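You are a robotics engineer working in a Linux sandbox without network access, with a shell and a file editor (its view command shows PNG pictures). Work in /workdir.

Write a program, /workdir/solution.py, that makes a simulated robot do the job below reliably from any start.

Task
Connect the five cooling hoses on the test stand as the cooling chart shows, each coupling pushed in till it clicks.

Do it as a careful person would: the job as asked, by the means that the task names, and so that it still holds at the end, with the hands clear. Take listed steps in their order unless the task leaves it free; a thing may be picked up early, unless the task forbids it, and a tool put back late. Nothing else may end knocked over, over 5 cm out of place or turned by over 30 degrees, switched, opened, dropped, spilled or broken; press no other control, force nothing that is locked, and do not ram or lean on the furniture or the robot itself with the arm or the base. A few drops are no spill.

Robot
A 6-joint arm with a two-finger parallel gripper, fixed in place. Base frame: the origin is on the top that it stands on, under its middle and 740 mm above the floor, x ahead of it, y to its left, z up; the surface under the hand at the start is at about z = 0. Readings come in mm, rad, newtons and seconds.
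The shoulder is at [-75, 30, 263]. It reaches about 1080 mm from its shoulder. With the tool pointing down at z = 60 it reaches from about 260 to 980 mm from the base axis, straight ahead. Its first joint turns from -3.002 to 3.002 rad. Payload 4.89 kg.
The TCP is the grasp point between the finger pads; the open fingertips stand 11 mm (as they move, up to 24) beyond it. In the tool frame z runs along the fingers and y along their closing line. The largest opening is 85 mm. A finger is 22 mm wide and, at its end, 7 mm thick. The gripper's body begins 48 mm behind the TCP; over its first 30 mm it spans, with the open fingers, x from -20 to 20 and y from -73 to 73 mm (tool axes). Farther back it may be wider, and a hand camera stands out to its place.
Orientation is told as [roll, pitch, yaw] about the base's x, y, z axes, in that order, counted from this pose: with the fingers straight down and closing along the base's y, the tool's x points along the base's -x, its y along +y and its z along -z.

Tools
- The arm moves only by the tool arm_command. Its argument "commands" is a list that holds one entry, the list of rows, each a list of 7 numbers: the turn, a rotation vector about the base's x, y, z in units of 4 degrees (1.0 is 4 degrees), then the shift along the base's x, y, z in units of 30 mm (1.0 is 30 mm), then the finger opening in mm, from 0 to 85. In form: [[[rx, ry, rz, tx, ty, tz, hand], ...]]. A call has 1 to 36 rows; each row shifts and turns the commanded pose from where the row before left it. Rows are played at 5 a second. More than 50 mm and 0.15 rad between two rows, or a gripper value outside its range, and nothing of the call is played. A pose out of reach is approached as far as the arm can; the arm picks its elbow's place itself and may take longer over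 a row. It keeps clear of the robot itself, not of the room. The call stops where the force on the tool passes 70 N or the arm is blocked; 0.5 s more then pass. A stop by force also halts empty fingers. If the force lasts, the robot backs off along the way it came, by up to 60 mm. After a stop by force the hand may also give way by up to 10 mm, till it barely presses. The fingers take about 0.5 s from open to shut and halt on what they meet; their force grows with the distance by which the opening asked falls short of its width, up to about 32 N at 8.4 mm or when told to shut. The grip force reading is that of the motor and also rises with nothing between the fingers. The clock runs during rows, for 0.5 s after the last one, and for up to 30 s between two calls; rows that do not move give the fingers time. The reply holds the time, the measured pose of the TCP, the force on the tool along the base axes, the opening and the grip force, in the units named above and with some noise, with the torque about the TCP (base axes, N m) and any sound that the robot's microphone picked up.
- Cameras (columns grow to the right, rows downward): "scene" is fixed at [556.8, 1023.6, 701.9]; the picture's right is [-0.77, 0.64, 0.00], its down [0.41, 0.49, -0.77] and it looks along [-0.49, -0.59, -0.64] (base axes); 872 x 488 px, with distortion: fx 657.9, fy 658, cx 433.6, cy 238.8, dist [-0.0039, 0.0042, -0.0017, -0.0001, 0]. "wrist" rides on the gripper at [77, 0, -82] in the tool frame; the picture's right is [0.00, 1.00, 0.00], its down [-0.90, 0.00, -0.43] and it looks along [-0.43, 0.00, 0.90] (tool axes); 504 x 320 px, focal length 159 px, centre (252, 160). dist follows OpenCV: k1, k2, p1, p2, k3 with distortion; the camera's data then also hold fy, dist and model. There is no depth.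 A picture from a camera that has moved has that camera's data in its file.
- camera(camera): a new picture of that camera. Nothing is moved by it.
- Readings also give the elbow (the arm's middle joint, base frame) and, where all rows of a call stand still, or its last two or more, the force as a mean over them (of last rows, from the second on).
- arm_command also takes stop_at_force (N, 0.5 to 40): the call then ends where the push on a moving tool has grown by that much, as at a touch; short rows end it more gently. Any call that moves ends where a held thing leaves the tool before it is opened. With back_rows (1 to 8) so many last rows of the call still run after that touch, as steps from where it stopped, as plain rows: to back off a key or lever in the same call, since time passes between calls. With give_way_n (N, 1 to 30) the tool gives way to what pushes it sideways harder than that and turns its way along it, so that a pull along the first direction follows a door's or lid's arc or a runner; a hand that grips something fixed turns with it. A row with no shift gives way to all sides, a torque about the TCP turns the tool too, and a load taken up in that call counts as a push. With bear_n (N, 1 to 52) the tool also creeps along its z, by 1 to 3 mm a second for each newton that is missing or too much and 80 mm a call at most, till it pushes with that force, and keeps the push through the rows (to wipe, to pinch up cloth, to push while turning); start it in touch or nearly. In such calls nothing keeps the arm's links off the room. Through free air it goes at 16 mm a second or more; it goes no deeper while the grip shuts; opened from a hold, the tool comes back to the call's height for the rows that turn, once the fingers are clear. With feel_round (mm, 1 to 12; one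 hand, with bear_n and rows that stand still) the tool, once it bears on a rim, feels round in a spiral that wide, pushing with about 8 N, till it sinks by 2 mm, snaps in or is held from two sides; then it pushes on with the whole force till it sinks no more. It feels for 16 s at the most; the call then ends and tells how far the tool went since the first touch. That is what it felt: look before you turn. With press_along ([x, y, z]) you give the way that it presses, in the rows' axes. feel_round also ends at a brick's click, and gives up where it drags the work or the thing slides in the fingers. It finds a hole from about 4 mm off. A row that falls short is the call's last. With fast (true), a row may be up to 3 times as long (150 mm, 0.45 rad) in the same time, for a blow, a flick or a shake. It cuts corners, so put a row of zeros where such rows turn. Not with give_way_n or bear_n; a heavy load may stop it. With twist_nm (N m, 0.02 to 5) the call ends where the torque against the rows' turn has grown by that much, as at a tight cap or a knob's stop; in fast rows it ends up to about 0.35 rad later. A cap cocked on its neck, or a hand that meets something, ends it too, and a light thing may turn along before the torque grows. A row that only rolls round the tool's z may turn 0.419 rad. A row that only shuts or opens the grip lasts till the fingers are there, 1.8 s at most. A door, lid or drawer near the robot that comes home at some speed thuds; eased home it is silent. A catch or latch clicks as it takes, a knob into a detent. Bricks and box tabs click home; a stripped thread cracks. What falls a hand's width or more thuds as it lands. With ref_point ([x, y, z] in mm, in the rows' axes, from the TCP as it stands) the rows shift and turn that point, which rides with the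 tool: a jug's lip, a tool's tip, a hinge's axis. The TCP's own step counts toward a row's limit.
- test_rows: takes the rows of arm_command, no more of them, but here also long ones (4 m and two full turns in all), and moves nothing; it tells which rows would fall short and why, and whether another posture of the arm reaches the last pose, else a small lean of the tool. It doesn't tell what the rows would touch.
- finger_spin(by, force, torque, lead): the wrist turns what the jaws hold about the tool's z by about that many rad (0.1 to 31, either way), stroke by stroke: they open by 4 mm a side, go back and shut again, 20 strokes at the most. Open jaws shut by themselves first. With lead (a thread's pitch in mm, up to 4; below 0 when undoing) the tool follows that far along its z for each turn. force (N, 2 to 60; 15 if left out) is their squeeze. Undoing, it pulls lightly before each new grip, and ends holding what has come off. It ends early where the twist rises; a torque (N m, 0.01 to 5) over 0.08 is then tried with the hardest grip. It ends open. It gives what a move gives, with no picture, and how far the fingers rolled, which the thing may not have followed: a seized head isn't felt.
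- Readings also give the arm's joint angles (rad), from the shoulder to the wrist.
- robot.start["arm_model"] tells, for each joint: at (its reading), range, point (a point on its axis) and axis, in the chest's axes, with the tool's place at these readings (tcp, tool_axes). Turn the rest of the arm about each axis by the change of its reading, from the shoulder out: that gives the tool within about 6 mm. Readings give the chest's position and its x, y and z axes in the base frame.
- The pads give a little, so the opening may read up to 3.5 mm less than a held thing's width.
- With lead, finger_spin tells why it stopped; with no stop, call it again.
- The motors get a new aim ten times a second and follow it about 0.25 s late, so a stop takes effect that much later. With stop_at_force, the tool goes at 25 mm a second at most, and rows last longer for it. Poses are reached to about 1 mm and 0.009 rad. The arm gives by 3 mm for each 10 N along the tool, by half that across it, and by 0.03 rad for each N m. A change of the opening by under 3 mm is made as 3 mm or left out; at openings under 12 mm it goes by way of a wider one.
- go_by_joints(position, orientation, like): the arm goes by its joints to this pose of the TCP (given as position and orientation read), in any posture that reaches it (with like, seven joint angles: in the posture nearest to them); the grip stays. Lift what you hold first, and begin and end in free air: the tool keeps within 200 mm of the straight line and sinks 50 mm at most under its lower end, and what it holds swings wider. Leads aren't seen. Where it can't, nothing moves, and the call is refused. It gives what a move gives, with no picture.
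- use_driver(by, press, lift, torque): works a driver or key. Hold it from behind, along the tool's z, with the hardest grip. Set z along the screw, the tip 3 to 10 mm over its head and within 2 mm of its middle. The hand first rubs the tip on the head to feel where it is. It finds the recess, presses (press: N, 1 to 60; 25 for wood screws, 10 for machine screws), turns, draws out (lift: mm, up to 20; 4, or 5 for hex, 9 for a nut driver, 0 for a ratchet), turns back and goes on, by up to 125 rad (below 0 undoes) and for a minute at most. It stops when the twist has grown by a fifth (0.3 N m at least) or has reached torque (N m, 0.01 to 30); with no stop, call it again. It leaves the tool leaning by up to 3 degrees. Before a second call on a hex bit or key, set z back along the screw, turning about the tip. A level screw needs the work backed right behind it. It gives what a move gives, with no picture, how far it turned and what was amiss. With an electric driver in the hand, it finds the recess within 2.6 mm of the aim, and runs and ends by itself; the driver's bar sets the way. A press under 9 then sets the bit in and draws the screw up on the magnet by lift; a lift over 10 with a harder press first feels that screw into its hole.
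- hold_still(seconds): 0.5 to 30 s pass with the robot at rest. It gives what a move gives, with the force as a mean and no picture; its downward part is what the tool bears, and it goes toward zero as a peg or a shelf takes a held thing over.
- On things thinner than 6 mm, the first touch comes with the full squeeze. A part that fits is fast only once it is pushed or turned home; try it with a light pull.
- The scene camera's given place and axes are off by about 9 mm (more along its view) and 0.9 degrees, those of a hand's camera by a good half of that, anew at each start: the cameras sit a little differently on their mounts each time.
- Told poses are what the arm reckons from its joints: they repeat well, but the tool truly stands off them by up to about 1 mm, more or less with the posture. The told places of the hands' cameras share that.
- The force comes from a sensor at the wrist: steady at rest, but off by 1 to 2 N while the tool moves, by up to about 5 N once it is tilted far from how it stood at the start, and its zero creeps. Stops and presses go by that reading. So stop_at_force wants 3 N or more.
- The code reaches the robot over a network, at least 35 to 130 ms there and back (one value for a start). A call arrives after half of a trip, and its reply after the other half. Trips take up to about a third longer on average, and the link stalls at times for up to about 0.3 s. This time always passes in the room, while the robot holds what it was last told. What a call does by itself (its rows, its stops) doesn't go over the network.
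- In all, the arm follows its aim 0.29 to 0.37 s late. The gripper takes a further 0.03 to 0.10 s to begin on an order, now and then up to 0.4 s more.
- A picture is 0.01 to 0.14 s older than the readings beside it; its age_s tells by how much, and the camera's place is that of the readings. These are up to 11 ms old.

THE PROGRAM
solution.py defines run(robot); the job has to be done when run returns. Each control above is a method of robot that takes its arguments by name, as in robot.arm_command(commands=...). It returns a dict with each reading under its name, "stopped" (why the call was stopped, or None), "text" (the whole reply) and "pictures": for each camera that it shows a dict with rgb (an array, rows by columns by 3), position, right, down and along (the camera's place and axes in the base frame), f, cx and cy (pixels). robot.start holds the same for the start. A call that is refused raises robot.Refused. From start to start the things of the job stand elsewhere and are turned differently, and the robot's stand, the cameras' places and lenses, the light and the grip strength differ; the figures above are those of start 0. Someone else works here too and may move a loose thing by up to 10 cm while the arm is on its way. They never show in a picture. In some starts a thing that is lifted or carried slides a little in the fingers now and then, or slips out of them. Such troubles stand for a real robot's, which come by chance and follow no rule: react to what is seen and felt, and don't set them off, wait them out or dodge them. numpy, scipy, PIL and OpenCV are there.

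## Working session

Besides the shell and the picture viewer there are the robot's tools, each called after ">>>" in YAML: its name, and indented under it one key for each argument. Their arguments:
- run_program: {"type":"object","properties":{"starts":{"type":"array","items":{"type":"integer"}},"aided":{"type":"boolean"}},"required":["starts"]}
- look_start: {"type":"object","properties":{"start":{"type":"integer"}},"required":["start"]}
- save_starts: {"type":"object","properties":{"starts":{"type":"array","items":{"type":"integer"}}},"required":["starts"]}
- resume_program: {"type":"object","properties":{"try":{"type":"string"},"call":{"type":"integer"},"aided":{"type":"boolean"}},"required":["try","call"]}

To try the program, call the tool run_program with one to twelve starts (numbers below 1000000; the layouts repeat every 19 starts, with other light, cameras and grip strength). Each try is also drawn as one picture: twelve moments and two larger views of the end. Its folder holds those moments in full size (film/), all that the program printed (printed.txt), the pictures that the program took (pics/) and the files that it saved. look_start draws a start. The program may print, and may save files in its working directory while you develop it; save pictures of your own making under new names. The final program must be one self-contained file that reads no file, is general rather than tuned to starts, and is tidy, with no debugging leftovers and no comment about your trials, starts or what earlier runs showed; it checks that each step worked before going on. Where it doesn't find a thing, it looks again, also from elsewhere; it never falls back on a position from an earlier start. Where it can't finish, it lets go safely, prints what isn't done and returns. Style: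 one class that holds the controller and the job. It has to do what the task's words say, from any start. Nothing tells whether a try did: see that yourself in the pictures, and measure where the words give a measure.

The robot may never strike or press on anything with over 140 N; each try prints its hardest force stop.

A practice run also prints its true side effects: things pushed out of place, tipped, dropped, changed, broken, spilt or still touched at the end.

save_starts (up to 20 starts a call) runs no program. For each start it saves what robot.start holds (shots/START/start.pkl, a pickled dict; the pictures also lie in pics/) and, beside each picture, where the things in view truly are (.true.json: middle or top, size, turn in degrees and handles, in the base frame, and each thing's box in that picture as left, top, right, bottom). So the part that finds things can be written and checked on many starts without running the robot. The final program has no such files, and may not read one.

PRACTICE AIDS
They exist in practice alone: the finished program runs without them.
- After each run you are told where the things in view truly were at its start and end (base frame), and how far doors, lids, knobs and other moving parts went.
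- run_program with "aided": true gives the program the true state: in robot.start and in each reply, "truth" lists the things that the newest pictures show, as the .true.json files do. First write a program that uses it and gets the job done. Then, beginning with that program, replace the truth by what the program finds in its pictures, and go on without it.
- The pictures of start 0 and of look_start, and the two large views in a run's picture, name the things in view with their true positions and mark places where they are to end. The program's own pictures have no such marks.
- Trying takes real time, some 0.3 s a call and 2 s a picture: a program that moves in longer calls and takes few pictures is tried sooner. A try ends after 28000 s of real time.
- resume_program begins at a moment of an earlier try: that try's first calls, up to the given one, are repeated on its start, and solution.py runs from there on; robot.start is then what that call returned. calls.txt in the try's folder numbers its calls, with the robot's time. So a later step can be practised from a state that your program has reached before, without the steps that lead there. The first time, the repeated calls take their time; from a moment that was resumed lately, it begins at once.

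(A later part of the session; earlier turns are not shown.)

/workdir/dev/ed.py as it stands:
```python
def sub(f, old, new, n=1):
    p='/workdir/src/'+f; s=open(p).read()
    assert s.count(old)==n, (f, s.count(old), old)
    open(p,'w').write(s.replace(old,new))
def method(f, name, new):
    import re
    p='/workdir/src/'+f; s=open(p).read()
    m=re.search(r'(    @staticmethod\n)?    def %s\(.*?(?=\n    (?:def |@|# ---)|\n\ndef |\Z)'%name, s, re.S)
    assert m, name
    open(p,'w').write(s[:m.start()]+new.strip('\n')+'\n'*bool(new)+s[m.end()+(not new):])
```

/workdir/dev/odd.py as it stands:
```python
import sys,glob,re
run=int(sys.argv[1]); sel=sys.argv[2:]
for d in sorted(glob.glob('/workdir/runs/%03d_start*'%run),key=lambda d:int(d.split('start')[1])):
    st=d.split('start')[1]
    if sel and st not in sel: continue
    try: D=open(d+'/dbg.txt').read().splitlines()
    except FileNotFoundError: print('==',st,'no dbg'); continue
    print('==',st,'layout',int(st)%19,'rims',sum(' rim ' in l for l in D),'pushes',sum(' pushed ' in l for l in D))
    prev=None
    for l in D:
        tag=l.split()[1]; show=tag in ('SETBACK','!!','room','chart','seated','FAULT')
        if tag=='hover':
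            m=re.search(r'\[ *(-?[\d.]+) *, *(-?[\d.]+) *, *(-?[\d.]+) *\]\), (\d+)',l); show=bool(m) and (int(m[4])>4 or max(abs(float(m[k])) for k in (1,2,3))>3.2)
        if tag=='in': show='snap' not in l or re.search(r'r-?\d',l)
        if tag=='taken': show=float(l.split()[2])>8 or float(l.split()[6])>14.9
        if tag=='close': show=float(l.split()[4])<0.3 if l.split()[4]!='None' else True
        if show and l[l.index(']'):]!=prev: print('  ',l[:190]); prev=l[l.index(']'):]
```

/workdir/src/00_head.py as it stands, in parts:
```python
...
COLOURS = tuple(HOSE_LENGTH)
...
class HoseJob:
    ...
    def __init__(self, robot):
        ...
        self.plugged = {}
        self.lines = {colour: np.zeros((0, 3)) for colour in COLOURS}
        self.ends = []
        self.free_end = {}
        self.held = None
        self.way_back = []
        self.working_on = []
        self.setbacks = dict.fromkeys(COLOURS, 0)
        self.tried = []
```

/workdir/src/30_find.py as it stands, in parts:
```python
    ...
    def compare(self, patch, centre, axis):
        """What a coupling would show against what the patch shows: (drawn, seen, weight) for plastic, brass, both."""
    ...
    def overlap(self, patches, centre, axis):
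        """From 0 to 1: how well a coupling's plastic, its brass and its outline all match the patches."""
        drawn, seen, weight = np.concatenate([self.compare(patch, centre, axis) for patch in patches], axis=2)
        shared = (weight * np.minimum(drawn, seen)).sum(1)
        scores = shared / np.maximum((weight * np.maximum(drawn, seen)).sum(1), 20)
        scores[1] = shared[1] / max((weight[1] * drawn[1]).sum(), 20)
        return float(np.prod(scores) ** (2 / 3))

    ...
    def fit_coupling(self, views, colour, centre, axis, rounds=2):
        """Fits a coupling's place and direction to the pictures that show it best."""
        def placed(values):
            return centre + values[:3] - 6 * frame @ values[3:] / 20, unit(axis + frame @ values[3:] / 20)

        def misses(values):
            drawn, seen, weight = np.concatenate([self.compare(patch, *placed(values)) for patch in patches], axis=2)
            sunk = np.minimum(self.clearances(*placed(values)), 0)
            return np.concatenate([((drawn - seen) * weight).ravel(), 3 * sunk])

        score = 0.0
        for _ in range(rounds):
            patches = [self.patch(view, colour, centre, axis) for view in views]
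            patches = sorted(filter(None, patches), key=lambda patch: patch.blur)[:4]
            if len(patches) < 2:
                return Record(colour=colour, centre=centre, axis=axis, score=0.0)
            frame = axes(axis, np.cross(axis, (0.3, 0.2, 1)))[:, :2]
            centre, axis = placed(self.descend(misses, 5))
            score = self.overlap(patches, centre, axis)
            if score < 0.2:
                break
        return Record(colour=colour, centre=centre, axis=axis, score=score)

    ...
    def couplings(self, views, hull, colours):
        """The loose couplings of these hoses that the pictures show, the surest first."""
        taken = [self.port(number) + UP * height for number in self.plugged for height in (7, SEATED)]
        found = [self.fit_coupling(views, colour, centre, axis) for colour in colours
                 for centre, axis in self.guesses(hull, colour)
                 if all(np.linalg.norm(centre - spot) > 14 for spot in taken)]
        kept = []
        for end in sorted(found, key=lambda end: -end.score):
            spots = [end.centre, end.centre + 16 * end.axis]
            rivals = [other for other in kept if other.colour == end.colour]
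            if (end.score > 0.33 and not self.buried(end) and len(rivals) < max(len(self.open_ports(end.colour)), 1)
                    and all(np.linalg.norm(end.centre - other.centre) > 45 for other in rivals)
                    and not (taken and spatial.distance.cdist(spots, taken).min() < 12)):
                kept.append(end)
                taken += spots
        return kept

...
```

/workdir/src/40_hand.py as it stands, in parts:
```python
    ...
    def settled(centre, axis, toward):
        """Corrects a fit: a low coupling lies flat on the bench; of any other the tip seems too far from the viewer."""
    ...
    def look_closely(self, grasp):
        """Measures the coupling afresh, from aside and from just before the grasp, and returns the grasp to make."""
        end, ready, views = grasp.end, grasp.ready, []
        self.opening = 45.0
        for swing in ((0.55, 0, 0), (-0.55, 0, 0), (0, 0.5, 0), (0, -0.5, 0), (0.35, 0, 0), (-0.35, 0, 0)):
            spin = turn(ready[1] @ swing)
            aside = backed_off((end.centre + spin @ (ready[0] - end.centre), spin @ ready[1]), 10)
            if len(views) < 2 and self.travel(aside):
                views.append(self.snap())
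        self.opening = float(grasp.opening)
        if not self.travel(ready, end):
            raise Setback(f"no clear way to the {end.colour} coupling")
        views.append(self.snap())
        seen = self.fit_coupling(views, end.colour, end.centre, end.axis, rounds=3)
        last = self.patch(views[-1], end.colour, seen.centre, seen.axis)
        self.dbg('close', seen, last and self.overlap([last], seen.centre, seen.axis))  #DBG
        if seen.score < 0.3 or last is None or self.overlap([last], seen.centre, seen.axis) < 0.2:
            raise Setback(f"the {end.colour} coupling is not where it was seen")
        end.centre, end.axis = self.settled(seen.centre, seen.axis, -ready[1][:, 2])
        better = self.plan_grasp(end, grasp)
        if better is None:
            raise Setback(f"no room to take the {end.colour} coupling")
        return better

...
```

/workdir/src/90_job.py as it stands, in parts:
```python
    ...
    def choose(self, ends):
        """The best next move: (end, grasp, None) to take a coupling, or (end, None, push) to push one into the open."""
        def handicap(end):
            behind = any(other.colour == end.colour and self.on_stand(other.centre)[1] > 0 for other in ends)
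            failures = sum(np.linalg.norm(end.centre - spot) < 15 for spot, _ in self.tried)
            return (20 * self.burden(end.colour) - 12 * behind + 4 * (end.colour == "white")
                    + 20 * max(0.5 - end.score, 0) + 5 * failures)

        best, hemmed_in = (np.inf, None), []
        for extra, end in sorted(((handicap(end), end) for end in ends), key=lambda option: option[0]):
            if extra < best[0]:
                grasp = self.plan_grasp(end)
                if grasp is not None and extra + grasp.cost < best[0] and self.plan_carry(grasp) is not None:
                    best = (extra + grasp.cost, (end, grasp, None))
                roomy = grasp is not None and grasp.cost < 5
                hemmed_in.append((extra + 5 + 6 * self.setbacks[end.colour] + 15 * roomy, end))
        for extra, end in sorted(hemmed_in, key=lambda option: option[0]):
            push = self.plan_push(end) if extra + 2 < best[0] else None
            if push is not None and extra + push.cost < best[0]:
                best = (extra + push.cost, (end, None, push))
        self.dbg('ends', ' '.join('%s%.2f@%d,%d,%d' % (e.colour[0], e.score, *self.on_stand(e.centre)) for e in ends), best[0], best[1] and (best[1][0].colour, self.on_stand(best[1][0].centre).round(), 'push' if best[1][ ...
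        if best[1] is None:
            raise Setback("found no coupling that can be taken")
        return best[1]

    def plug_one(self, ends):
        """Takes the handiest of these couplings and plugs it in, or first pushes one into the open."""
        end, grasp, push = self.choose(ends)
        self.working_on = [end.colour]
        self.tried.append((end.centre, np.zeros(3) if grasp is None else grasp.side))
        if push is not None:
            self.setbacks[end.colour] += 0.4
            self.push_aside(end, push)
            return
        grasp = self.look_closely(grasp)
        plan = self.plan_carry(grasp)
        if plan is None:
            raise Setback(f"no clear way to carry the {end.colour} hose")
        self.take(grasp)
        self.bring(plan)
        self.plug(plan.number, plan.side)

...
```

View /workdir/v/a.png

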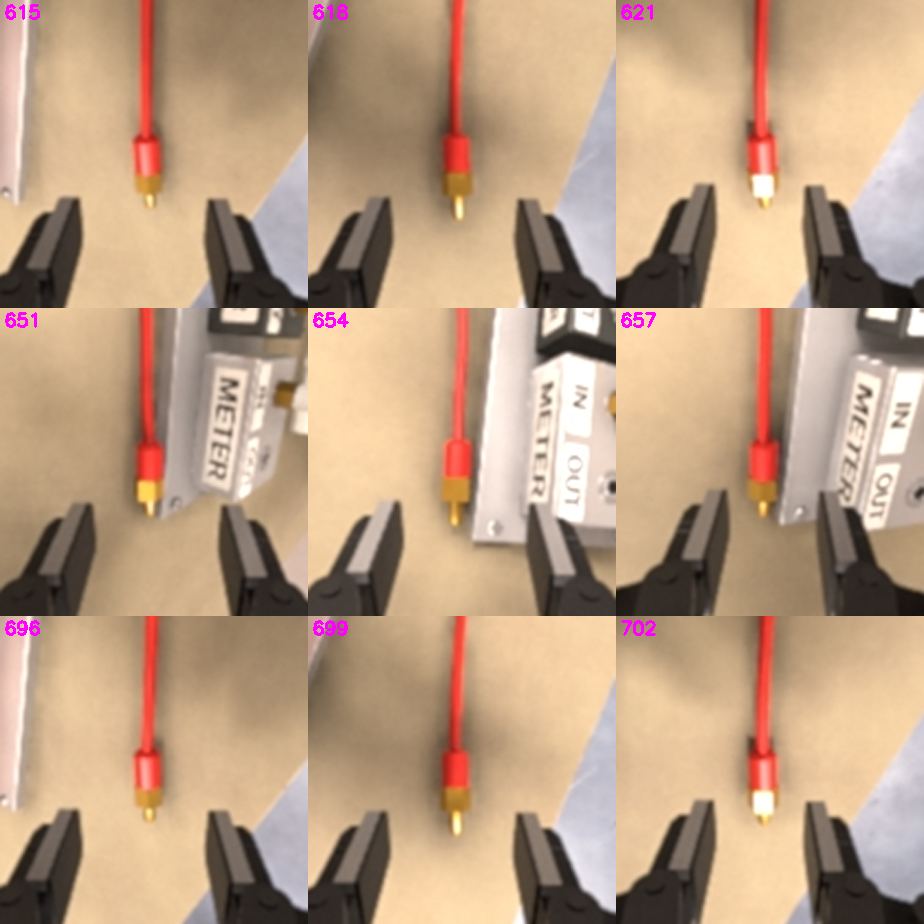

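```bash
cd /workdir; export PYTHONPATH=dev:$PYTHONPATH; cat > dev/e1.py <<'E'
from ed import *
method('30_find.py','overlap','''
    def matches(self, patches, centre, axis):
        """From 0 to 1: how well a coupling's plastic, its brass and its outline each match the patches."""
        drawn, seen, weight = np.concatenate([self.compare(patch, centre, axis) for patch in patches], axis=2)
        shared = (weight * np.minimum(drawn, seen)).sum(1)
        scores = shared / np.maximum((weight * np.maximum(drawn, seen)).sum(1), 20)
        scores[1] = shared[1] / max((weight[1] * drawn[1]).sum(), 20)
        return scores
''')
sub('30_find.py','score = self.overlap(patches, centre, axis)','score = float(self.matches(patches, centre, axis).prod() ** (2 / 3))')
sub('40_hand.py','''        self.dbg('close', seen, last and self.overlap([last], seen.centre, seen.axis))  #DBG
        if seen.score < 0.3 or last is None or self.overlap([last], seen.centre, seen.axis) < 0.2:
''','''        still_there = np.zeros(3) if last is None else self.matches([last], seen.centre, seen.axis)
        self.dbg('close', seen, still_there)  #DBG
        if seen.score < 0.3 or (still_there[0] < 0.6 and still_there.prod() < 0.09):
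''')
sub('30_find.py','''                kept.append(end)
''','''                end.centre, end.axis = self.settled(end.centre, end.axis, np.zeros(3))
                kept.append(end)
''')
sub('90_job.py','6 * self.setbacks[end.colour] + 15','2.5 * self.pushes[end.colour] + 15')
sub('90_job.py','''            self.setbacks[end.colour] += 0.4
''','''            self.pushes[end.colour] += 1
            self.setbacks[end.colour] += 0.4
''')
sub('00_head.py','''        self.tried = []
''','''        self.pushes = dict.fromkeys(COLOURS, 0)
        self.tried = []

''')
E
python3 dev/e1.py; ./build.sh; grep -n 'overlap' src/*.py; cp solution.py dev/sol_017.py
```

```text
src/10_arm.py:87:        """The least distance from the hand to any of these balls; below zero they overlap."""
```

>>> run_program:
  starts: [68,69,71,72,73,75,95,101,114,120,65,127]
  aided: true

```text
start 68: the program ran to its end; ended at 623 s after 489 calls; force stops 0; side effects: none; picture: runs/017_start68/film.png
truly, at the start (base frame, mm): blue hose middle [366.0, -119.0, 4.0]; blue coupling middle [183.0, -118.0, 7.0], turned -174.0 degrees; blue coupling middle [548.0, -120.0, 7.0], turned -175.0 degrees; yellow hose middle [495.0, -368.0, 6.0]; yellow coupling middle [338.0, -356.0, 9.0], turned -64.0 degrees; yellow coupling middle [653.0, -369.0, 7.0], turned 135.0 degrees; green hose middle [517.0, -95.0, 4.0]; green coupling middle [335.0, -75.0, 7.0], turned -178.0 degrees; green coupling middle [698.0, -115.0, 7.0], turned -175.0 degrees; white hose middle [349.0, -366.0, 4.0]; white coupling middle [203.0, -385.0, 7.0], turned -171.0 degrees; white coupling middle [495.0, -343.0, 7.0], turned -59.0 degrees; red hose middle [416.0, -304.0, 4.0]; red coupling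 middle [236.0, -330.0, 7.0], turned -165.0 degrees; red coupling middle [597.0, -278.0, 7.0], turned -168.0 degrees
truly, at the end (base frame, mm): blue hose middle [317.0, -196.0, 148.0]; blue coupling middle [243.0, -201.0, 55.0], turned 79.0 degrees; blue coupling middle [389.0, -201.0, 55.0], turned -86.0 degrees; yellow hose middle [247.0, -201.0, 138.0]; yellow coupling middle [201.0, -201.0, 55.0], turned 151.0 degrees; yellow coupling middle [295.0, -201.0, 55.0], turned -81.0 degrees; green hose middle [410.0, -192.0, 147.0]; green coupling middle [337.0, -201.0, 55.0], turned 68.0 degrees; green coupling middle [483.0, -201.0, 55.0], turned -82.0 degrees; white hose middle [547.0, -199.0, 135.0]; white coupling middle [525.0, -201.0, 55.0], turned 143.0 degrees; white coupling middle [577.0, -201.0, 55.0], turned -83.0 degrees; red hose middle [529.0, -195.0, 142.0]; red coupling middle [431.0, -201.0, 55.0], turned 80.0 degrees; red coupling middle [619.0, -201.0, 55.0], turned -80.0 degrees
All five hoses are connected.

start 69: the program ran to its end; ended at 614 s after 490 calls; force stops 0; side effects: none; picture: runs/017_start69/film.png
truly, at the start (base frame, mm): blue hose middle [380.0, -123.0, 4.0]; blue coupling middle [198.0, -120.0, 7.0], turned -175.0 degrees; blue coupling middle [563.0, -125.0, 7.0], turned -176.0 degrees; yellow hose middle [355.0, -352.0, 4.0]; yellow coupling middle [202.0, -315.0, 7.0], turned -161.0 degrees; yellow coupling middle [506.0, -396.0, 7.0], turned -172.0 degrees; green hose middle [370.0, -66.0, 4.0]; green coupling middle [188.0, -68.0, 7.0], turned -172.0 degrees; green coupling middle [553.0, -65.0, 7.0], turned -168.0 degrees; white hose middle [352.0, -340.0, 8.0]; white coupling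 middle [212.0, -386.0, 8.0], turned 109.0 degrees; white coupling middle [497.0, -316.0, 7.0], turned -83.0 degrees; red hose middle [492.0, -308.0, 4.0]; red coupling middle [309.0, -301.0, 7.0], turned -178.0 degrees; red coupling middle [674.0, -314.0, 7.0], turned -179.0 degrees; cooling chart middle [549.0, 77.0, 133.0], turned -6.0 degrees
truly, at the end (base frame, mm): blue hose middle [317.0, -198.0, 148.0]; blue coupling middle [243.0, -201.0, 55.0], turned 94.0 degrees; blue coupling middle [389.0, -201.0, 55.0], turned -90.0 degrees; yellow hose middle [253.0, -200.0, 138.0]; yellow coupling middle [201.0, -201.0, 55.0], turned 82.0 degrees; yellow coupling middle [295.0, -201.0, 55.0], turned -140.0 degrees; green hose middle [409.0, -194.0, 148.0]; green coupling middle [337.0, -201.0, 55.0], turned 87.0 degrees; green coupling middle [483.0, -201.0, 55.0], turned -83.0 degrees; white hose middle [555.0, -195.0, 134.0]; white coupling middle [525.0, -201.0, 55.0], turned 141.0 degrees; white coupling middle [577.0, -201.0, 55.0], turned 150.0 degrees; red hose middle [527.0, -202.0, 142.0]; red coupling middle [431.0, -201.0, 55.0], turned 128.0 degrees; red coupling middle [619.0, -201.0, 55.0], turned -80.0 degrees; cooling chart middle [549.0, 77.0, 133.0], turned -6.0 degrees
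All five hoses are connected.

start 71: the program ran to its end; ended at 661 s after 490 calls; force stops 0; side effects: none; picture: runs/017_start71/film.png
truly, at the start (base frame, mm): blue hose middle [389.0, -84.0, 7.0]; blue coupling middle [212.0, -118.0, 7.0], turned -84.0 degrees; blue coupling middle [554.0, -9.0, 7.0], turned 120.0 degrees; yellow hose middle [319.0, -336.0, 4.0]; yellow coupling middle [163.0, -313.0, 7.0], turned -177.0 degrees; yellow coupling middle [475.0, -359.0, 7.0], turned -173.0 degrees; green hose middle [504.0, -111.0, 4.0]; green coupling middle [327.0, -70.0, 7.0], turned 169.0 degrees; green coupling middle [682.0, -153.0, 7.0], turned 170.0 degrees; white hose middle [413.0, -302.0, 5.0]; white coupling middle [266.0, -286.0, 8.0], turned 86.0 degrees; white coupling middle [555.0, -339.0, 7.0], turned -107.0 degrees; red hose middle [417.0, -284.0, 4.0]; red coupling middle [235.0, -273.0, 7.0], turned -178.0 degrees; red coupling middle [599.0, -294.0, 7.0], turned 176.0 degrees; cooling chart middle [432.0, 141.0, 133.0], turned -8.0 degrees
truly, at the end (base frame, mm): blue hose middle [315.0, -195.0, 148.0]; blue coupling middle [243.0, -201.0, 55.0], turned 26.0 degrees; blue coupling middle [389.0, -201.0, 55.0], turned -23.0 degrees; yellow hose middle [253.0, -199.0, 138.0]; yellow coupling middle [201.0, -201.0, 55.0], turned 82.0 degrees; yellow coupling middle [295.0, -201.0, 55.0], turned -130.0 degrees; green hose middle [416.0, -195.0, 147.0]; green coupling middle [337.0, -201.0, 55.0], turned 81.0 degrees; green coupling middle [483.0, -201.0, 55.0], turned -87.0 degrees; white hose middle [548.0, -201.0, 135.0]; white coupling middle [525.0, -201.0, 55.0], turned -178.0 degrees; white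 coupling middle [577.0, -201.0, 55.0], turned -141.0 degrees; red hose middle [525.0, -197.0, 142.0]; red coupling middle [431.0, -201.0, 55.0], turned 104.0 degrees; red coupling middle [619.0, -201.0, 55.0], turned -81.0 degrees
All five hoses are connected.

start 72: the program ran to its end; ended at 712 s after 563 calls; force stops 0; side effects: none; picture: runs/017_start72/film.png
truly, at the start (base frame, mm): blue hose middle [448.0, -123.0, 4.0]; blue coupling middle [266.0, -126.0, 7.0], turned -173.0 degrees; blue coupling middle [631.0, -120.0, 7.0], turned -174.0 degrees; yellow hose middle [409.0, -368.0, 4.0]; yellow coupling middle [252.0, -372.0, 7.0], turned -146.0 degrees; yellow coupling middle [567.0, -364.0, 7.0], turned -145.0 degrees; green hose middle [347.0, -101.0, 4.0]; green coupling middle [165.0, -108.0, 7.0], turned -170.0 degrees; green coupling middle [530.0, -94.0, 7.0], turned -166.0 degrees; white hose middle [506.0, -331.0, 4.0]; white coupling middle [359.0, -322.0, 7.0], turned -93.0 degrees; white coupling middle [653.0, -340.0, 7.0], turned -90.0 degrees; red hose middle [346.0, -303.0, 4.0]; red coupling middle [165.0, -329.0, 7.0], turned -164.0 degrees; red coupling middle [527.0, -277.0, 7.0], turned -168.0 degrees; cooling chart middle [476.0, 120.0, 133.0], turned -10.0 degrees
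truly, at the end (base frame, mm): blue hose middle [317.0, -192.0, 148.0]; blue coupling middle [243.0, -201.0, 55.0], turned 83.0 degrees; blue coupling middle [389.0, -201.0, 55.0], turned -90.0 degrees; yellow hose middle [247.0, -197.0, 138.0]; yellow coupling middle [201.0, -201.0, 55.0], turned 139.0 degrees; yellow coupling middle [295.0, -201.0, 55.0], turned -75.0 degrees; green hose middle [411.0, -193.0, 148.0]; green coupling middle [337.0, -201.0, 55.0], turned 80.0 degrees; green coupling middle [483.0, -201.0, 55.0], turned -76.0 degrees; white hose middle [559.0, -202.0, 135.0]; white coupling middle [525.0, -201.0, 55.0], turned 83.0 degrees; white coupling middle [577.0, -201.0, 55.0], turned -127.0 degrees; red hose middle [532.0, -198.0, 141.0]; red coupling middle [431.0, -201.0, 55.0], turned 81.0 degrees; red coupling middle [619.0, -201.0, 55.0], turned -111.0 degrees
Setback: the red coupling slipped out of the fingers
Setback: the yellow coupling slipped out of the fingers
All five hoses are connected.

start 73: the program ran to its end; ended at 731 s after 534 calls; force stops 0; side effects: none; picture: runs/017_start73/film.png
truly, at the start (base frame, mm): blue hose middle [511.0, -52.0, 5.0]; blue coupling middle [330.0, -64.0, 7.0], turned 99.0 degrees; blue coupling middle [693.0, -66.0, 7.0], turned -96.0 degrees; yellow hose middle [337.0, -312.0, 4.0]; yellow coupling middle [186.0, -355.0, 7.0], turned 148.0 degrees; yellow coupling middle [487.0, -270.0, 7.0], turned -83.0 degrees; green hose middle [463.0, -114.0, 4.0]; green coupling middle [281.0, -102.0, 7.0], turned -171.0 degrees; green coupling middle [645.0, -129.0, 7.0], turned -180.0 degrees; white hose middle [510.0, -308.0, 4.0]; white coupling middle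 [376.0, -369.0, 7.0], turned -132.0 degrees; white coupling middle [651.0, -269.0, 7.0], turned 165.0 degrees; red hose middle [409.0, -300.0, 8.0]; red coupling middle [228.0, -277.0, 7.0], turned -20.0 degrees; red coupling middle [585.0, -344.0, 8.0], turned -18.0 degrees; cooling chart middle [482.0, 56.0, 133.0], turned -3.0 degrees
truly, at the end (base frame, mm): blue hose middle [320.0, -197.0, 147.0]; blue coupling middle [243.0, -201.0, 55.0], turned 134.0 degrees; blue coupling middle [389.0, -201.0, 55.0], turned -96.0 degrees; yellow hose middle [254.0, -199.0, 139.0]; yellow coupling middle [201.0, -201.0, 56.0], turned 81.0 degrees; yellow coupling middle [295.0, -201.0, 55.0], turned -139.0 degrees; green hose middle [414.0, -192.0, 147.0]; green coupling middle [337.0, -201.0, 55.0], turned 87.0 degrees; green coupling middle [483.0, -201.0, 55.0], turned -46.0 degrees; white hose middle [559.0, -201.0, 135.0]; white coupling middle [525.0, -201.0, 55.0], turned 81.0 degrees; white coupling middle [577.0, -201.0, 55.0], turned -149.0 degrees; red hose middle [526.0, -196.0, 142.0]; red coupling middle [431.0, -201.0, 55.0], turned 95.0 degrees; red coupling middle [619.0, -201.0, 55.0], turned -82.0 degrees; cooling chart middle [482.0, 56.0, 133.0], turned -3.0 degrees
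All five hoses are connected.

start 75: the program ran to its end; ended at 1214 s after 822 calls; force stops 1, the hardest at 75 N; side effects: none; picture: runs/017_start75/film.png
truly, at the start (base frame, mm): blue hose middle [436.0, -82.0, 4.0]; blue coupling middle [258.0, -42.0, 7.0], turned 173.0 degrees; blue coupling middle [614.0, -122.0, 7.0], turned 173.0 degrees; yellow hose middle [409.0, -380.0, 4.0]; yellow coupling middle [252.0, -372.0, 7.0], turned -150.0 degrees; yellow coupling middle [567.0, -388.0, 7.0], turned -150.0 degrees; green hose middle [369.0, -136.0, 4.0]; green coupling middle [187.0, -132.0, 7.0], turned -174.0 degrees; green coupling middle [552.0, -141.0, 7.0], turned -170.0 degrees; white hose middle [334.0, -351.0, 4.0]; white coupling middle [187.0, -358.0, 7.0], turned -86.0 degrees; white coupling middle [482.0, -343.0, 7.0], turned -84.0 degrees; red hose middle [416.0, -316.0, 4.0]; red coupling middle [233.0, -314.0, 7.0], turned -173.0 degrees; red coupling middle [598.0, -317.0, 7.0], turned -177.0 degrees
truly, at the end (base frame, mm): blue hose middle [315.0, -193.0, 148.0]; blue coupling middle [243.0, -201.0, 55.0], turned 101.0 degrees; blue coupling middle [389.0, -201.0, 55.0], turned -79.0 degrees; yellow hose middle [248.0, -198.0, 138.0]; yellow coupling middle [201.0, -201.0, 55.0], turned 143.0 degrees; yellow coupling middle [295.0, -201.0, 55.0], turned -83.0 degrees; green hose middle [411.0, -198.0, 148.0]; green coupling middle [337.0, -201.0, 55.0], turned 94.0 degrees; green coupling middle [483.0, -201.0, 55.0], turned -85.0 degrees; white hose middle [545.0, -198.0, 134.0]; white coupling middle [525.0, -201.0, 55.0], turned 136.0 degrees; white coupling middle [577.0, -201.0, 55.0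], turned -83.0 degrees; red hose middle [530.0, -195.0, 142.0]; red coupling middle [431.0, -201.0, 55.0], turned 81.0 degrees; red coupling middle [619.0, -201.0, 55.0], turned -101.0 degrees
Setback: the red coupling slipped out of the fingers
Setback: the green coupling did not click into LOWER OUT
All five hoses are connected.

start 95: the program ran to its end; ended at 751 s after 569 calls; force stops 0; side effects: none; picture: runs/017_start95/film.png
truly, at the start (base frame, mm): blue hose middle [222.0, 350.0, 4.0]; blue coupling middle [323.0, 500.0, 7.0], turned 33.0 degrees; blue coupling middle [132.0, 191.0, 7.0], turned 55.0 degrees; yellow hose middle [137.0, 539.0, 4.0]; yellow coupling middle [246.0, 654.0, 7.0], turned 65.0 degrees; yellow coupling middle [30.0, 424.0, 7.0], turned 63.0 degrees; green hose middle [145.0, 294.0, 6.0]; green coupling middle [313.0, 359.0, 7.0], turned 106.0 degrees; green coupling middle [3.0, 184.0, 7.0], turned -43.0 degrees; white hose middle [-28.0, 470.0, 4.0]; white coupling middle [91.0, 556.0, 7.0], turned 119.0 degrees; white coupling middle [-148.0, 383.0, 7.0], turned 122.0 degrees; red hose middle [48.0, 465.0, 4.0]; red coupling middle [169.0, 602.0, 7.0], turned 56.0 degrees; red coupling middle [-72.0, 328.0, 7.0], turned 51.0 degrees
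truly, at the end (base frame, mm): blue hose middle [200.0, 477.0, 148.0]; blue coupling middle [252.0, 536.0, 55.0], turned -56.0 degrees; blue coupling middle [149.0, 433.0, 55.0], turned 153.0 degrees; yellow hose middle [247.0, 526.0, 138.0]; yellow coupling middle [281.0, 566.0, 55.0], turned -55.0 degrees; yellow coupling middle [215.0, 499.0, 55.0], turned 112.0 degrees; green hose middle [136.0, 410.0, 148.0]; green coupling middle [185.0, 470.0, 55.0], turned -121.0 degrees; green coupling middle [82.0, 366.0, 55.0], turned -158.0 degrees; white hose middle [42.0, 318.0, 135.0]; white coupling middle [53.0, 337.0, 55.0], turned -9.0 degrees; white coupling middle [15.0, 299.0, 55.0], turned 147.0 degrees; red hose middle [54.0, 332.0, 143.0]; red coupling middle [119.0, 403.0, 55.0], turned -48.0 degrees; red coupling middle [-14.0, 270.0, 55.0], turned 152.0 degrees
All five hoses are connected.

start 101: the program ran to its end; ended at 1261 s after 989 calls; force stops 0; side effects: none; picture: runs/017_start101/film.png
truly, at the start (base frame, mm): blue hose middle [238.0, 345.0, 4.0]; blue coupling middle [330.0, 502.0, 7.0], turned 61.0 degrees; blue coupling middle [146.0, 187.0, 7.0], turned 62.0 degrees; yellow hose middle [14.0, 435.0, 9.0]; yellow coupling middle [149.0, 516.0, 17.0], turned -58.0 degrees; yellow coupling middle [-126.0, 363.0, 7.0], turned 118.0 degrees; green hose middle [109.0, 296.0, 4.0]; green coupling middle [239.0, 424.0, 7.0], turned 55.0 degrees; green coupling middle [-32.0, 181.0, 7.0], turned 39.0 degrees; white hose middle [35.0, 509.0, 4.0]; white coupling middle [142.0, 610.0, 7.0], turned 50.0 degrees; white coupling middle [-73.0, 408.0, 7.0], turned 50.0 degrees; red hose middle [109.0, 513.0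, 4.0]; red coupling middle [242.0, 633.0, 7.0], turned 13.0 degrees; red coupling middle [-7.0, 373.0, 7.0], turned 32.0 degrees
truly, at the end (base frame, mm): blue hose middle [202.0, 476.0, 148.0]; blue coupling middle [252.0, 536.0, 55.0], turned -55.0 degrees; blue coupling middle [148.0, 433.0, 55.0], turned 170.0 degrees; yellow hose middle [219.0, 496.0, 98.0]; yellow coupling middle [160.0, 386.0, 25.0], turned -161.0 degrees; yellow coupling middle [282.0, 565.0, 55.0], turned -127.0 degrees; green hose middle [127.0, 422.0, 147.0]; green coupling middle [185.0, 470.0, 55.0], turned -173.0 degrees; green coupling middle [82.0, 366.0, 55.0], turned -95.0 degrees; white hose middle [41.0, 318.0, 135.0]; white coupling middle [53.0, 337.0, 55.0], turned 10.0 degrees; white coupling middle [15.0, 300.0, 55.0], turned 143.0 degrees; red hose middle [47.0, 339.0, 141.0]; red coupling middle [119.0, 403.0, 55.0], turned 0.0 degrees; red coupling middle [-14.0, 270.0, 55.0], turned 45.0 degrees
Setback: the yellow coupling did not click into LOWER IN
Setback: the fingers did not close on the yellow coupling alone
Setback: found no coupling that can be taken
Setback: found no coupling that can be taken
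Setback: found no coupling that can be taken
Setback: found no coupling that can be taken
Setback: found no coupling that can be taken
Not connected: LOWER IN

start 114: the program ran to its end; ended at 936 s after 706 calls; force stops 0; side effects: none; picture: runs/017_start114/film.png
truly, at the start (base frame, mm): blue hose middle [222.0, 350.0, 4.0]; blue coupling middle [323.0, 500.0, 7.0], turned 33.0 degrees; blue coupling middle [132.0, 191.0, 7.0], turned 55.0 degrees; yellow hose middle [137.0, 539.0, 4.0]; yellow coupling middle [245.0, 654.0, 7.0], turned 65.0 degrees; yellow coupling middle [29.0, 424.0, 7.0], turned 63.0 degrees; green hose middle [145.0, 294.0, 6.0]; green coupling middle [313.0, 360.0, 7.0], turned 106.0 degrees; green coupling middle [3.0, 184.0, 7.0], turned -43.0 degrees; white hose middle [-28.0, 470.0, 4.0]; white coupling middle [91.0, 556.0, 7.0], turned 119.0 degrees; white coupling middle [-148.0, 383.0, 7.0], turned 122.0 degrees; red hose middle [48.0, 465.0, 4.0]; red coupling middle [169.0, 602.0, 7.0], turned 56.0 degrees; red coupling middle [-72.0, 328.0, 7.0], turned 51.0 degrees; cooling chart middle [429.0, 314.0, 133.0], turned -142.0 degrees
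truly, at the end (base frame, mm): blue hose middle [201.0, 479.0, 148.0]; blue coupling middle [252.0, 536.0, 55.0], turned -53.0 degrees; blue coupling middle [148.0, 433.0, 55.0], turned 175.0 degrees; yellow hose middle [248.0, 526.0, 139.0]; yellow coupling middle [281.0, 566.0, 55.0], turned -54.0 degrees; yellow coupling middle [215.0, 499.0, 56.0], turned 111.0 degrees; green hose middle [136.0, 410.0, 148.0]; green coupling middle [185.0, 470.0, 55.0], turned -116.0 degrees; green coupling middle [82.0, 366.0, 55.0], turned -174.0 degrees; white hose middle [42.0, 318.0, 134.0]; white coupling middle [52.0, 337.0, 55.0], turned -1.0 degrees; white coupling middle [15.0, 299.0, 55.0], turned 144.0 degrees; red hose middle [55.0, 332.0, 143.0]; red coupling middle [119.0, 403.0, 55.0], turned -26.0 degrees; red coupling middle [-14.0, 270.0, 55.0], turned 151.0 degrees
Setback: the green coupling did not click into INVERTER IN
All five hoses are connected.

start 120: the program ran to its end; ended at 798 s after 598 calls; force stops 0; side effects: none; picture: runs/017_start120/film.png
truly, at the start (base frame, mm): blue hose middle [238.0, 345.0, 4.0]; blue coupling middle [330.0, 502.0, 7.0], turned 61.0 degrees; blue coupling middle [146.0, 187.0, 7.0], turned 62.0 degrees; yellow hose middle [14.0, 435.0, 9.0]; yellow coupling middle [149.0, 516.0, 17.0], turned -58.0 degrees; yellow coupling middle [-126.0, 363.0, 7.0], turned 118.0 degrees; green hose middle [109.0, 296.0, 4.0]; green coupling middle [239.0, 424.0, 7.0], turned 55.0 degrees; green coupling middle [-32.0, 181.0, 7.0], turned 39.0 degrees; white hose middle [35.0, 509.0, 4.0]; white coupling middle [142.0, 610.0, 7.0], turned 50.0 degrees; white coupling middle [-73.0, 408.0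, 7.0], turned 50.0 degrees; red hose middle [109.0, 513.0, 4.0]; red coupling middle [242.0, 633.0, 7.0], turned 13.0 degrees; red coupling middle [-7.0, 373.0, 7.0], turned 32.0 degrees
truly, at the end (base frame, mm): blue hose middle [203.0, 474.0, 147.0]; blue coupling middle [252.0, 536.0, 55.0], turned -46.0 degrees; blue coupling middle [148.0, 433.0, 55.0], turned 136.0 degrees; yellow hose middle [252.0, 530.0, 138.0]; yellow coupling middle [282.0, 565.0, 55.0], turned 53.0 degrees; yellow coupling middle [215.0, 499.0, 55.0], turned 84.0 degrees; green hose middle [136.0, 411.0, 148.0]; green coupling middle [185.0, 469.0, 55.0], turned -110.0 degrees; green coupling middle [82.0, 366.0, 55.0], turned -152.0 degrees; white hose middle [42.0, 317.0, 135.0]; white coupling middle [53.0, 337.0, 55.0], turned -1.0 degrees; white coupling middle [16.0, 300.0, 55.0], turned 144.0 degrees; red hose middle [53.0, 333.0, 142.0]; red coupling middle [119.0, 403.0, 55.0], turned 0.0 degrees; red coupling middle [-14.0, 270.0, 55.0], turned 107.0 degrees
All five hoses are connected.

start 65: the program ran to its end; ended at 670 s after 532 calls; force stops 0; side effects: none; picture: runs/017_start65/film.png
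truly, at the start (base frame, mm): blue hose middle [461.0, -73.0, 6.0]; blue coupling middle [290.0, -9.0, 7.0], turned 83.0 degrees; blue coupling middle [637.0, -118.0, 7.0], turned -143.0 degrees; yellow hose middle [383.0, -382.0, 4.0]; yellow coupling middle [226.0, -383.0, 7.0], turned -176.0 degrees; yellow coupling middle [541.0, -381.0, 7.0], turned -179.0 degrees; green hose middle [375.0, -90.0, 4.0]; green coupling middle [196.0, -122.0, 7.0], turned -157.0 degrees; green coupling middle [556.0, -90.0, 7.0], turned 119.0 degrees; white hose middle [413.0, -362.0, 6.0]; white coupling middle [269.0, -397.0, 8.0], turned 28.0 degrees; white coupling middle [558.0, -338.0, 7.0], turned -163.0 degrees; red hose middle [338.0, -317.0, 4.0]; red coupling middle [161.0, -364.0, 7.0], turned -153.0 degrees; red coupling middle [516.0, -283.0, 7.0], turned -153.0 degrees; cooling chart middle [433.0, 77.0, 133.0], turned -8.0 degrees
truly, at the end (base frame, mm): blue hose middle [315.0, -194.0, 148.0]; blue coupling middle [243.0, -201.0, 55.0], turned 64.0 degrees; blue coupling middle [389.0, -201.0, 55.0], turned -68.0 degrees; yellow hose middle [248.0, -199.0, 138.0]; yellow coupling middle [201.0, -201.0, 55.0], turned 149.0 degrees; yellow coupling middle [295.0, -201.0, 55.0], turned -82.0 degrees; green hose middle [411.0, -196.0, 149.0]; green coupling middle [337.0, -201.0, 56.0], turned 70.0 degrees; green coupling middle [483.0, -201.0, 55.0], turned -76.0 degrees; white hose middle [548.0, -197.0, 134.0]; white coupling middle [525.0, -201.0, 55.0], turned 160.0 degrees; white coupling middle [577.0, -201.0, 55.0], turned -89.0 degrees; red hose middle [528.0, -198.0, 143.0]; red coupling middle [431.0, -201.0, 55.0], turned 81.0 degrees; red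 coupling middle [619.0, -201.0, 55.0], turned -58.0 degrees; cooling chart middle [433.0, 77.0, 133.0], turned -8.0 degrees
Setback: the white coupling slipped out of the fingers
All five hoses are connected.

start 127: the program ran to its end; ended at 666 s after 526 calls; force stops 0; side effects: none; picture: runs/017_start127/film.png
truly, at the start (base frame, mm): blue hose middle [427.0, -125.0, 4.0]; blue coupling middle [245.0, -130.0, 7.0], turned -172.0 degrees; blue coupling middle [610.0, -120.0, 7.0], turned -173.0 degrees; yellow hose middle [392.0, -379.0, 4.0]; yellow coupling middle [234.0, -387.0, 7.0], turned -145.0 degrees; yellow coupling middle [549.0, -371.0, 7.0], turned -144.0 degrees; green hose middle [427.0, -86.0, 4.0]; green coupling middle [244.0, -90.0, 7.0], turned -171.0 degrees; green coupling middle [609.0, -82.0, 7.0], turned -168.0 degrees; white hose middle [455.0, -335.0, 4.0]; white coupling middle [308.0, -334.0, 7.0], turned -91.0 degrees; white coupling middle [603.0, -337.0, 7.0], turned -88.0 degrees; red hose middle [454.0, -281.0, 4.0]; red coupling middle [272.0, -288.0, 7.0], turned -170.0 degrees; red coupling middle [637.0, -273.0, 7.0], turned -174.0 degrees; cooling chart middle [374.0, 96.0, 133.0], turned 13.0 degrees
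truly, at the end (base frame, mm): blue hose middle [316.0, -194.0, 148.0]; blue coupling middle [243.0, -200.0, 55.0], turned 115.0 degrees; blue coupling middle [389.0, -201.0, 55.0], turned -86.0 degrees; yellow hose middle [247.0, -199.0, 138.0]; yellow coupling middle [201.0, -201.0, 55.0], turned 148.0 degrees; yellow coupling middle [295.0, -201.0, 55.0], turned -81.0 degrees; green hose middle [410.0, -191.0, 147.0]; green coupling middle [337.0, -201.0, 55.0], turned 70.0 degrees; green coupling middle [483.0, -201.0, 55.0], turned -81.0 degrees; white hose middle [547.0, -197.0, 135.0]; white coupling middle [525.0, -201.0, 56.0], turned 143.0 degrees; white coupling middle [577.0, -201.0, 55.0], turned -84.0 degrees; red hose middle [528.0, -194.0, 143.0]; red coupling middle [431.0, -201.0, 55.0], turned 73.0 degrees; red coupling middle [619.0, -201.0, 55.0], turned -59.0 degrees; cooling chart middle [451.0, 92.0, 133.0], turned -3.0 degrees
The chart is not back in its place.
All five hoses are connected.
```

```bash
cd /workdir; export PYTHONPATH=dev:$PYTHONPATH; python3 dev/odd.py 017 75 101 114 127 72 65 | cut -c1-250 | head -90; grep -v clock runs/017_start101/dbg.txt | grep -v ' rim ' | cut -c1-200 | sed -n '1,45p'
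```

```text
== 65 layout 8 rims 2 pushes 0
   [4|5] room [423.55 -27.07  -0.15] 9.65 
[25|32] bearings [279.7 565.8   0. ] 45.51 [373.96 349.24   3.98] {'blue': [1, 4], 'yellow': [0, 2], 'green': [3, 6], 'white': [7, 8], 'red': [5, 9]} 
[66|52] ends g0.67@143,70,7 g0.59@480,52,7 y0.58@416,-141,7 r0.56@-7,-78,7 w0.55@80,-131,7 b0.54@350,168,7 w0.52@350,-138,10 r0.50@325,-68,7 b0.49@22,81,7 -5.18 ('blue', ([23., 82.,  7.]), 'push') 
[72|99] pushed blue 0.0 [-0.4  -0.78 -0.04] 
[101|124] ends g0.69@143,70,7 g0.58@480,52,7 y0.58@417,-141,7 r0.55@-7,-78,7 b0.54@350,168,7 w0.54@81,-132,10 b0.53@19,103,7 w0.53@349,-139,11 r0.50@325,-68,7 -10.96 ('blue', ([ 20., 104.,   7.]), 'gr
[110|147] close blue 0.58 [0.85 0.75 0.83] tilt 86 ('err', ([ 0.3,  1.8, -0.2]), 90)
[115|153] taken 0.95 32 86.0 4.5 14.4 0.0 
[121|172] hover 14.4 ('err', ([-0.6, -0.7, -1.5]), 1)
[131|184] in 0.29 0.9/4 2.6/5 3.4/7 6.2/6 6.9/10 7.5/14 8.2/18 12.5/13 [ 0.7 -1.7 12.6] heard: snap 14.4 
[145|196] ends b0.54@183,-82,22 7.29 ('blue', ([184., -82.,  22.]), 'grasp') 
[154|209] close blue 0.63 [0.83 0.74 0.75] tilt 54 ('err', ([-1.6,  0.6, -0.1]), 57)
[159|216] taken 10.12 32 86.0 8.0 14.4 0.0 
[163|225] hover 14.4 ('err', ([-1. ,  0.5,  0.5]), 1)
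[171|235] in 4.88 4.7/8 6.4/6 7.5/11 8.2/16 9.2/20 13.3/12 [ 1.5  0.4 12. ] heard: snap 14.4 
[207|260] ends g0.69@144,70,7 r0.63@326,-68,7 y0.62@420,-142,7 g0.62@480,52,7 r0.58@-7,-78,7 w0.54@80,-131,7 w0.46@349,-139,10 -5.29 ('green', ([144.,  71.,   7.]), 'push') 
[213|297] pushed green 0.0 [-4.93  3.51  5.04] 
[214] !! out of reach, approached as far as the arm can: row 3 (row 3: the arm would meet the robot's body; short by 6.0 mm and 0.0 rad)
[241|327] ends y0.62@420,-142,7 r0.62@326,-68,7 g0.61@481,64,7 r0.59@-7,-78,7 w0.56@80,-131,7 g0.51@144,88,7 w0.47@348,-139,11 -11.09 ('green', ([144.,  89.,   7.]), 'grasp') 
[250|345] close green 0.68 [0.85 0.89 0.87] tilt 90 ('err', ([-0.3,  2.1,  0.6]), 92)
[255|352] taken 0.91 32 86.0 4.5 14.4 0.0 
[261|373] hover 13.9 ('err', ([ 0.1, -0.8, -0.5]), 3)
[274|389] in 4.27 4.0/3 5.6/6 6.1/10 6.9/14 7.7/19 11.8/11 [ 1.8  0.6 10.7] heard: snap 13.9 
[288|400] ends g0.63@287,-87,28 0.72 ('green', ([288., -87.,  29.]), 'grasp') 
[297|410] close green 0.7 [0.82 0.89 0.78] tilt 38 ('err', ([-0.2,  0.4,  0.4]), 43)
[302|416] taken 0.72 32 80.0 8.0 13.9 0.0 
[306|424] hover 13.9 ('err', ([-0.2,  0.3,  1.5]), 3)
[315|436] in 1.37 2.7/4 3.6/6 6.3/4 7.6/10 8.5/14 9.4/20 13.2/11 [ 0.4 -0.4 11.1] heard: snap 13.9 
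[332|449] ends r0.65@325,-69,7 y0.61@420,-142,7 r0.59@-6,-78,7 w0.55@80,-131,7 y0.49@144,-65,18 w0.47@348,-139,11 0.91 ('yellow', ([ 421., -143.,    7.]), 'grasp') 
[341|468] close yellow 0.57 [0.73 0.57 0.87] tilt 87 ('err', ([-1.6,  1.1, -0.7]), 90)
[346|474] taken 0.91 32 86.0 4.5 13.9 0.0 
[352|493] hover 13.9 ('err', ([-1. , -2.9, -0.5]), 10)
[405|554] in 3.05 3.1/8 5.6/8 5.5/13 6.0/19 6.9/24 7.3/26 7.5/27 7.8/29 7.9/29 7.9/30 8.0/30 8.1/30 11.4/22r-9 11.3/27r-9 11.3/31r-9 11.3/31r-9 [-1.8  2.5 30.7]  13.9 
[430|582] SETBACK the yellow coupling did not click into LOWER IN 
[463|624] ends r0.66@325,-69,7 w0.62@347,-140,7 w0.59@80,-131,7 r0.58@-7,-78,7 y0.55@31,-139,22 y0.55@252,-69,127 4.91 ('white', ([ 347., -140.,    7.]), 'grasp') 
[472|647] close white 0.68 [0.88 0.75 0.86] tilt 88 ('err', ([-0.9,  1.5, -0.7]), 90)
[477|653] taken 0.91 32 86.0 4.5 14.4 0.0 
[482|669] hover 14.4 ('err', ([-0.2, -0.5, -0.5]), 0)
[491|679] in 0.69 1.6/5 3.5/8 5.8/5 6.4/10 7.3/15 8.9/12 12.1/11 [ 1.   0.3 11.3] heard: snap 14.4 
[505|691] ends w0.60@251,-111,35 5.1 ('white', ([ 251., -111.,   35.]), 'grasp') 
[514|701] close white 0.68 [0.88 0.8  0.87] tilt 19 ('err', ([-1.4, -0.2,  0. ]), 26)
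[519|706] taken 1.0 32 80.0 8.0 14.4 0.0 
[523|713] hover 14.4 ('err', ([-1.2, -1.1, -0.5]), 5)
[536|730] in 3.77 4.3/7 6.3/5 7.5/9 8.5/14 8.9/19 12.9/11 [-0.6  0.3 10.9] heard: snap 13.9 
[565|755] ends r0.64@325,-69,7 y0.57@251,-66,142 y0.57@32,-139,21 r0.54@-6,-78,7 0.36 ('yellow', ([252., -67., 142.]), 'grasp') 
[574|773] close yellow 0.53 [0.7  0.73 0.78] tilt 65 ('err', ([-0.6,  1.2, -0.7]), 76)
[579|779] taken 0.34 32 80.0 8.0 4.8 0.0 Traceback (most recent call last):
  File "/workdir/dev/odd.py", line 16, in <module>
    if tag=='close': show=float(l.split()[4])<0.3 if l.split()[4]!='None' else True
                          ~~~~~^^^^^^^^^^^^^^
ValueError: could not convert string to float: '[0.87'
```

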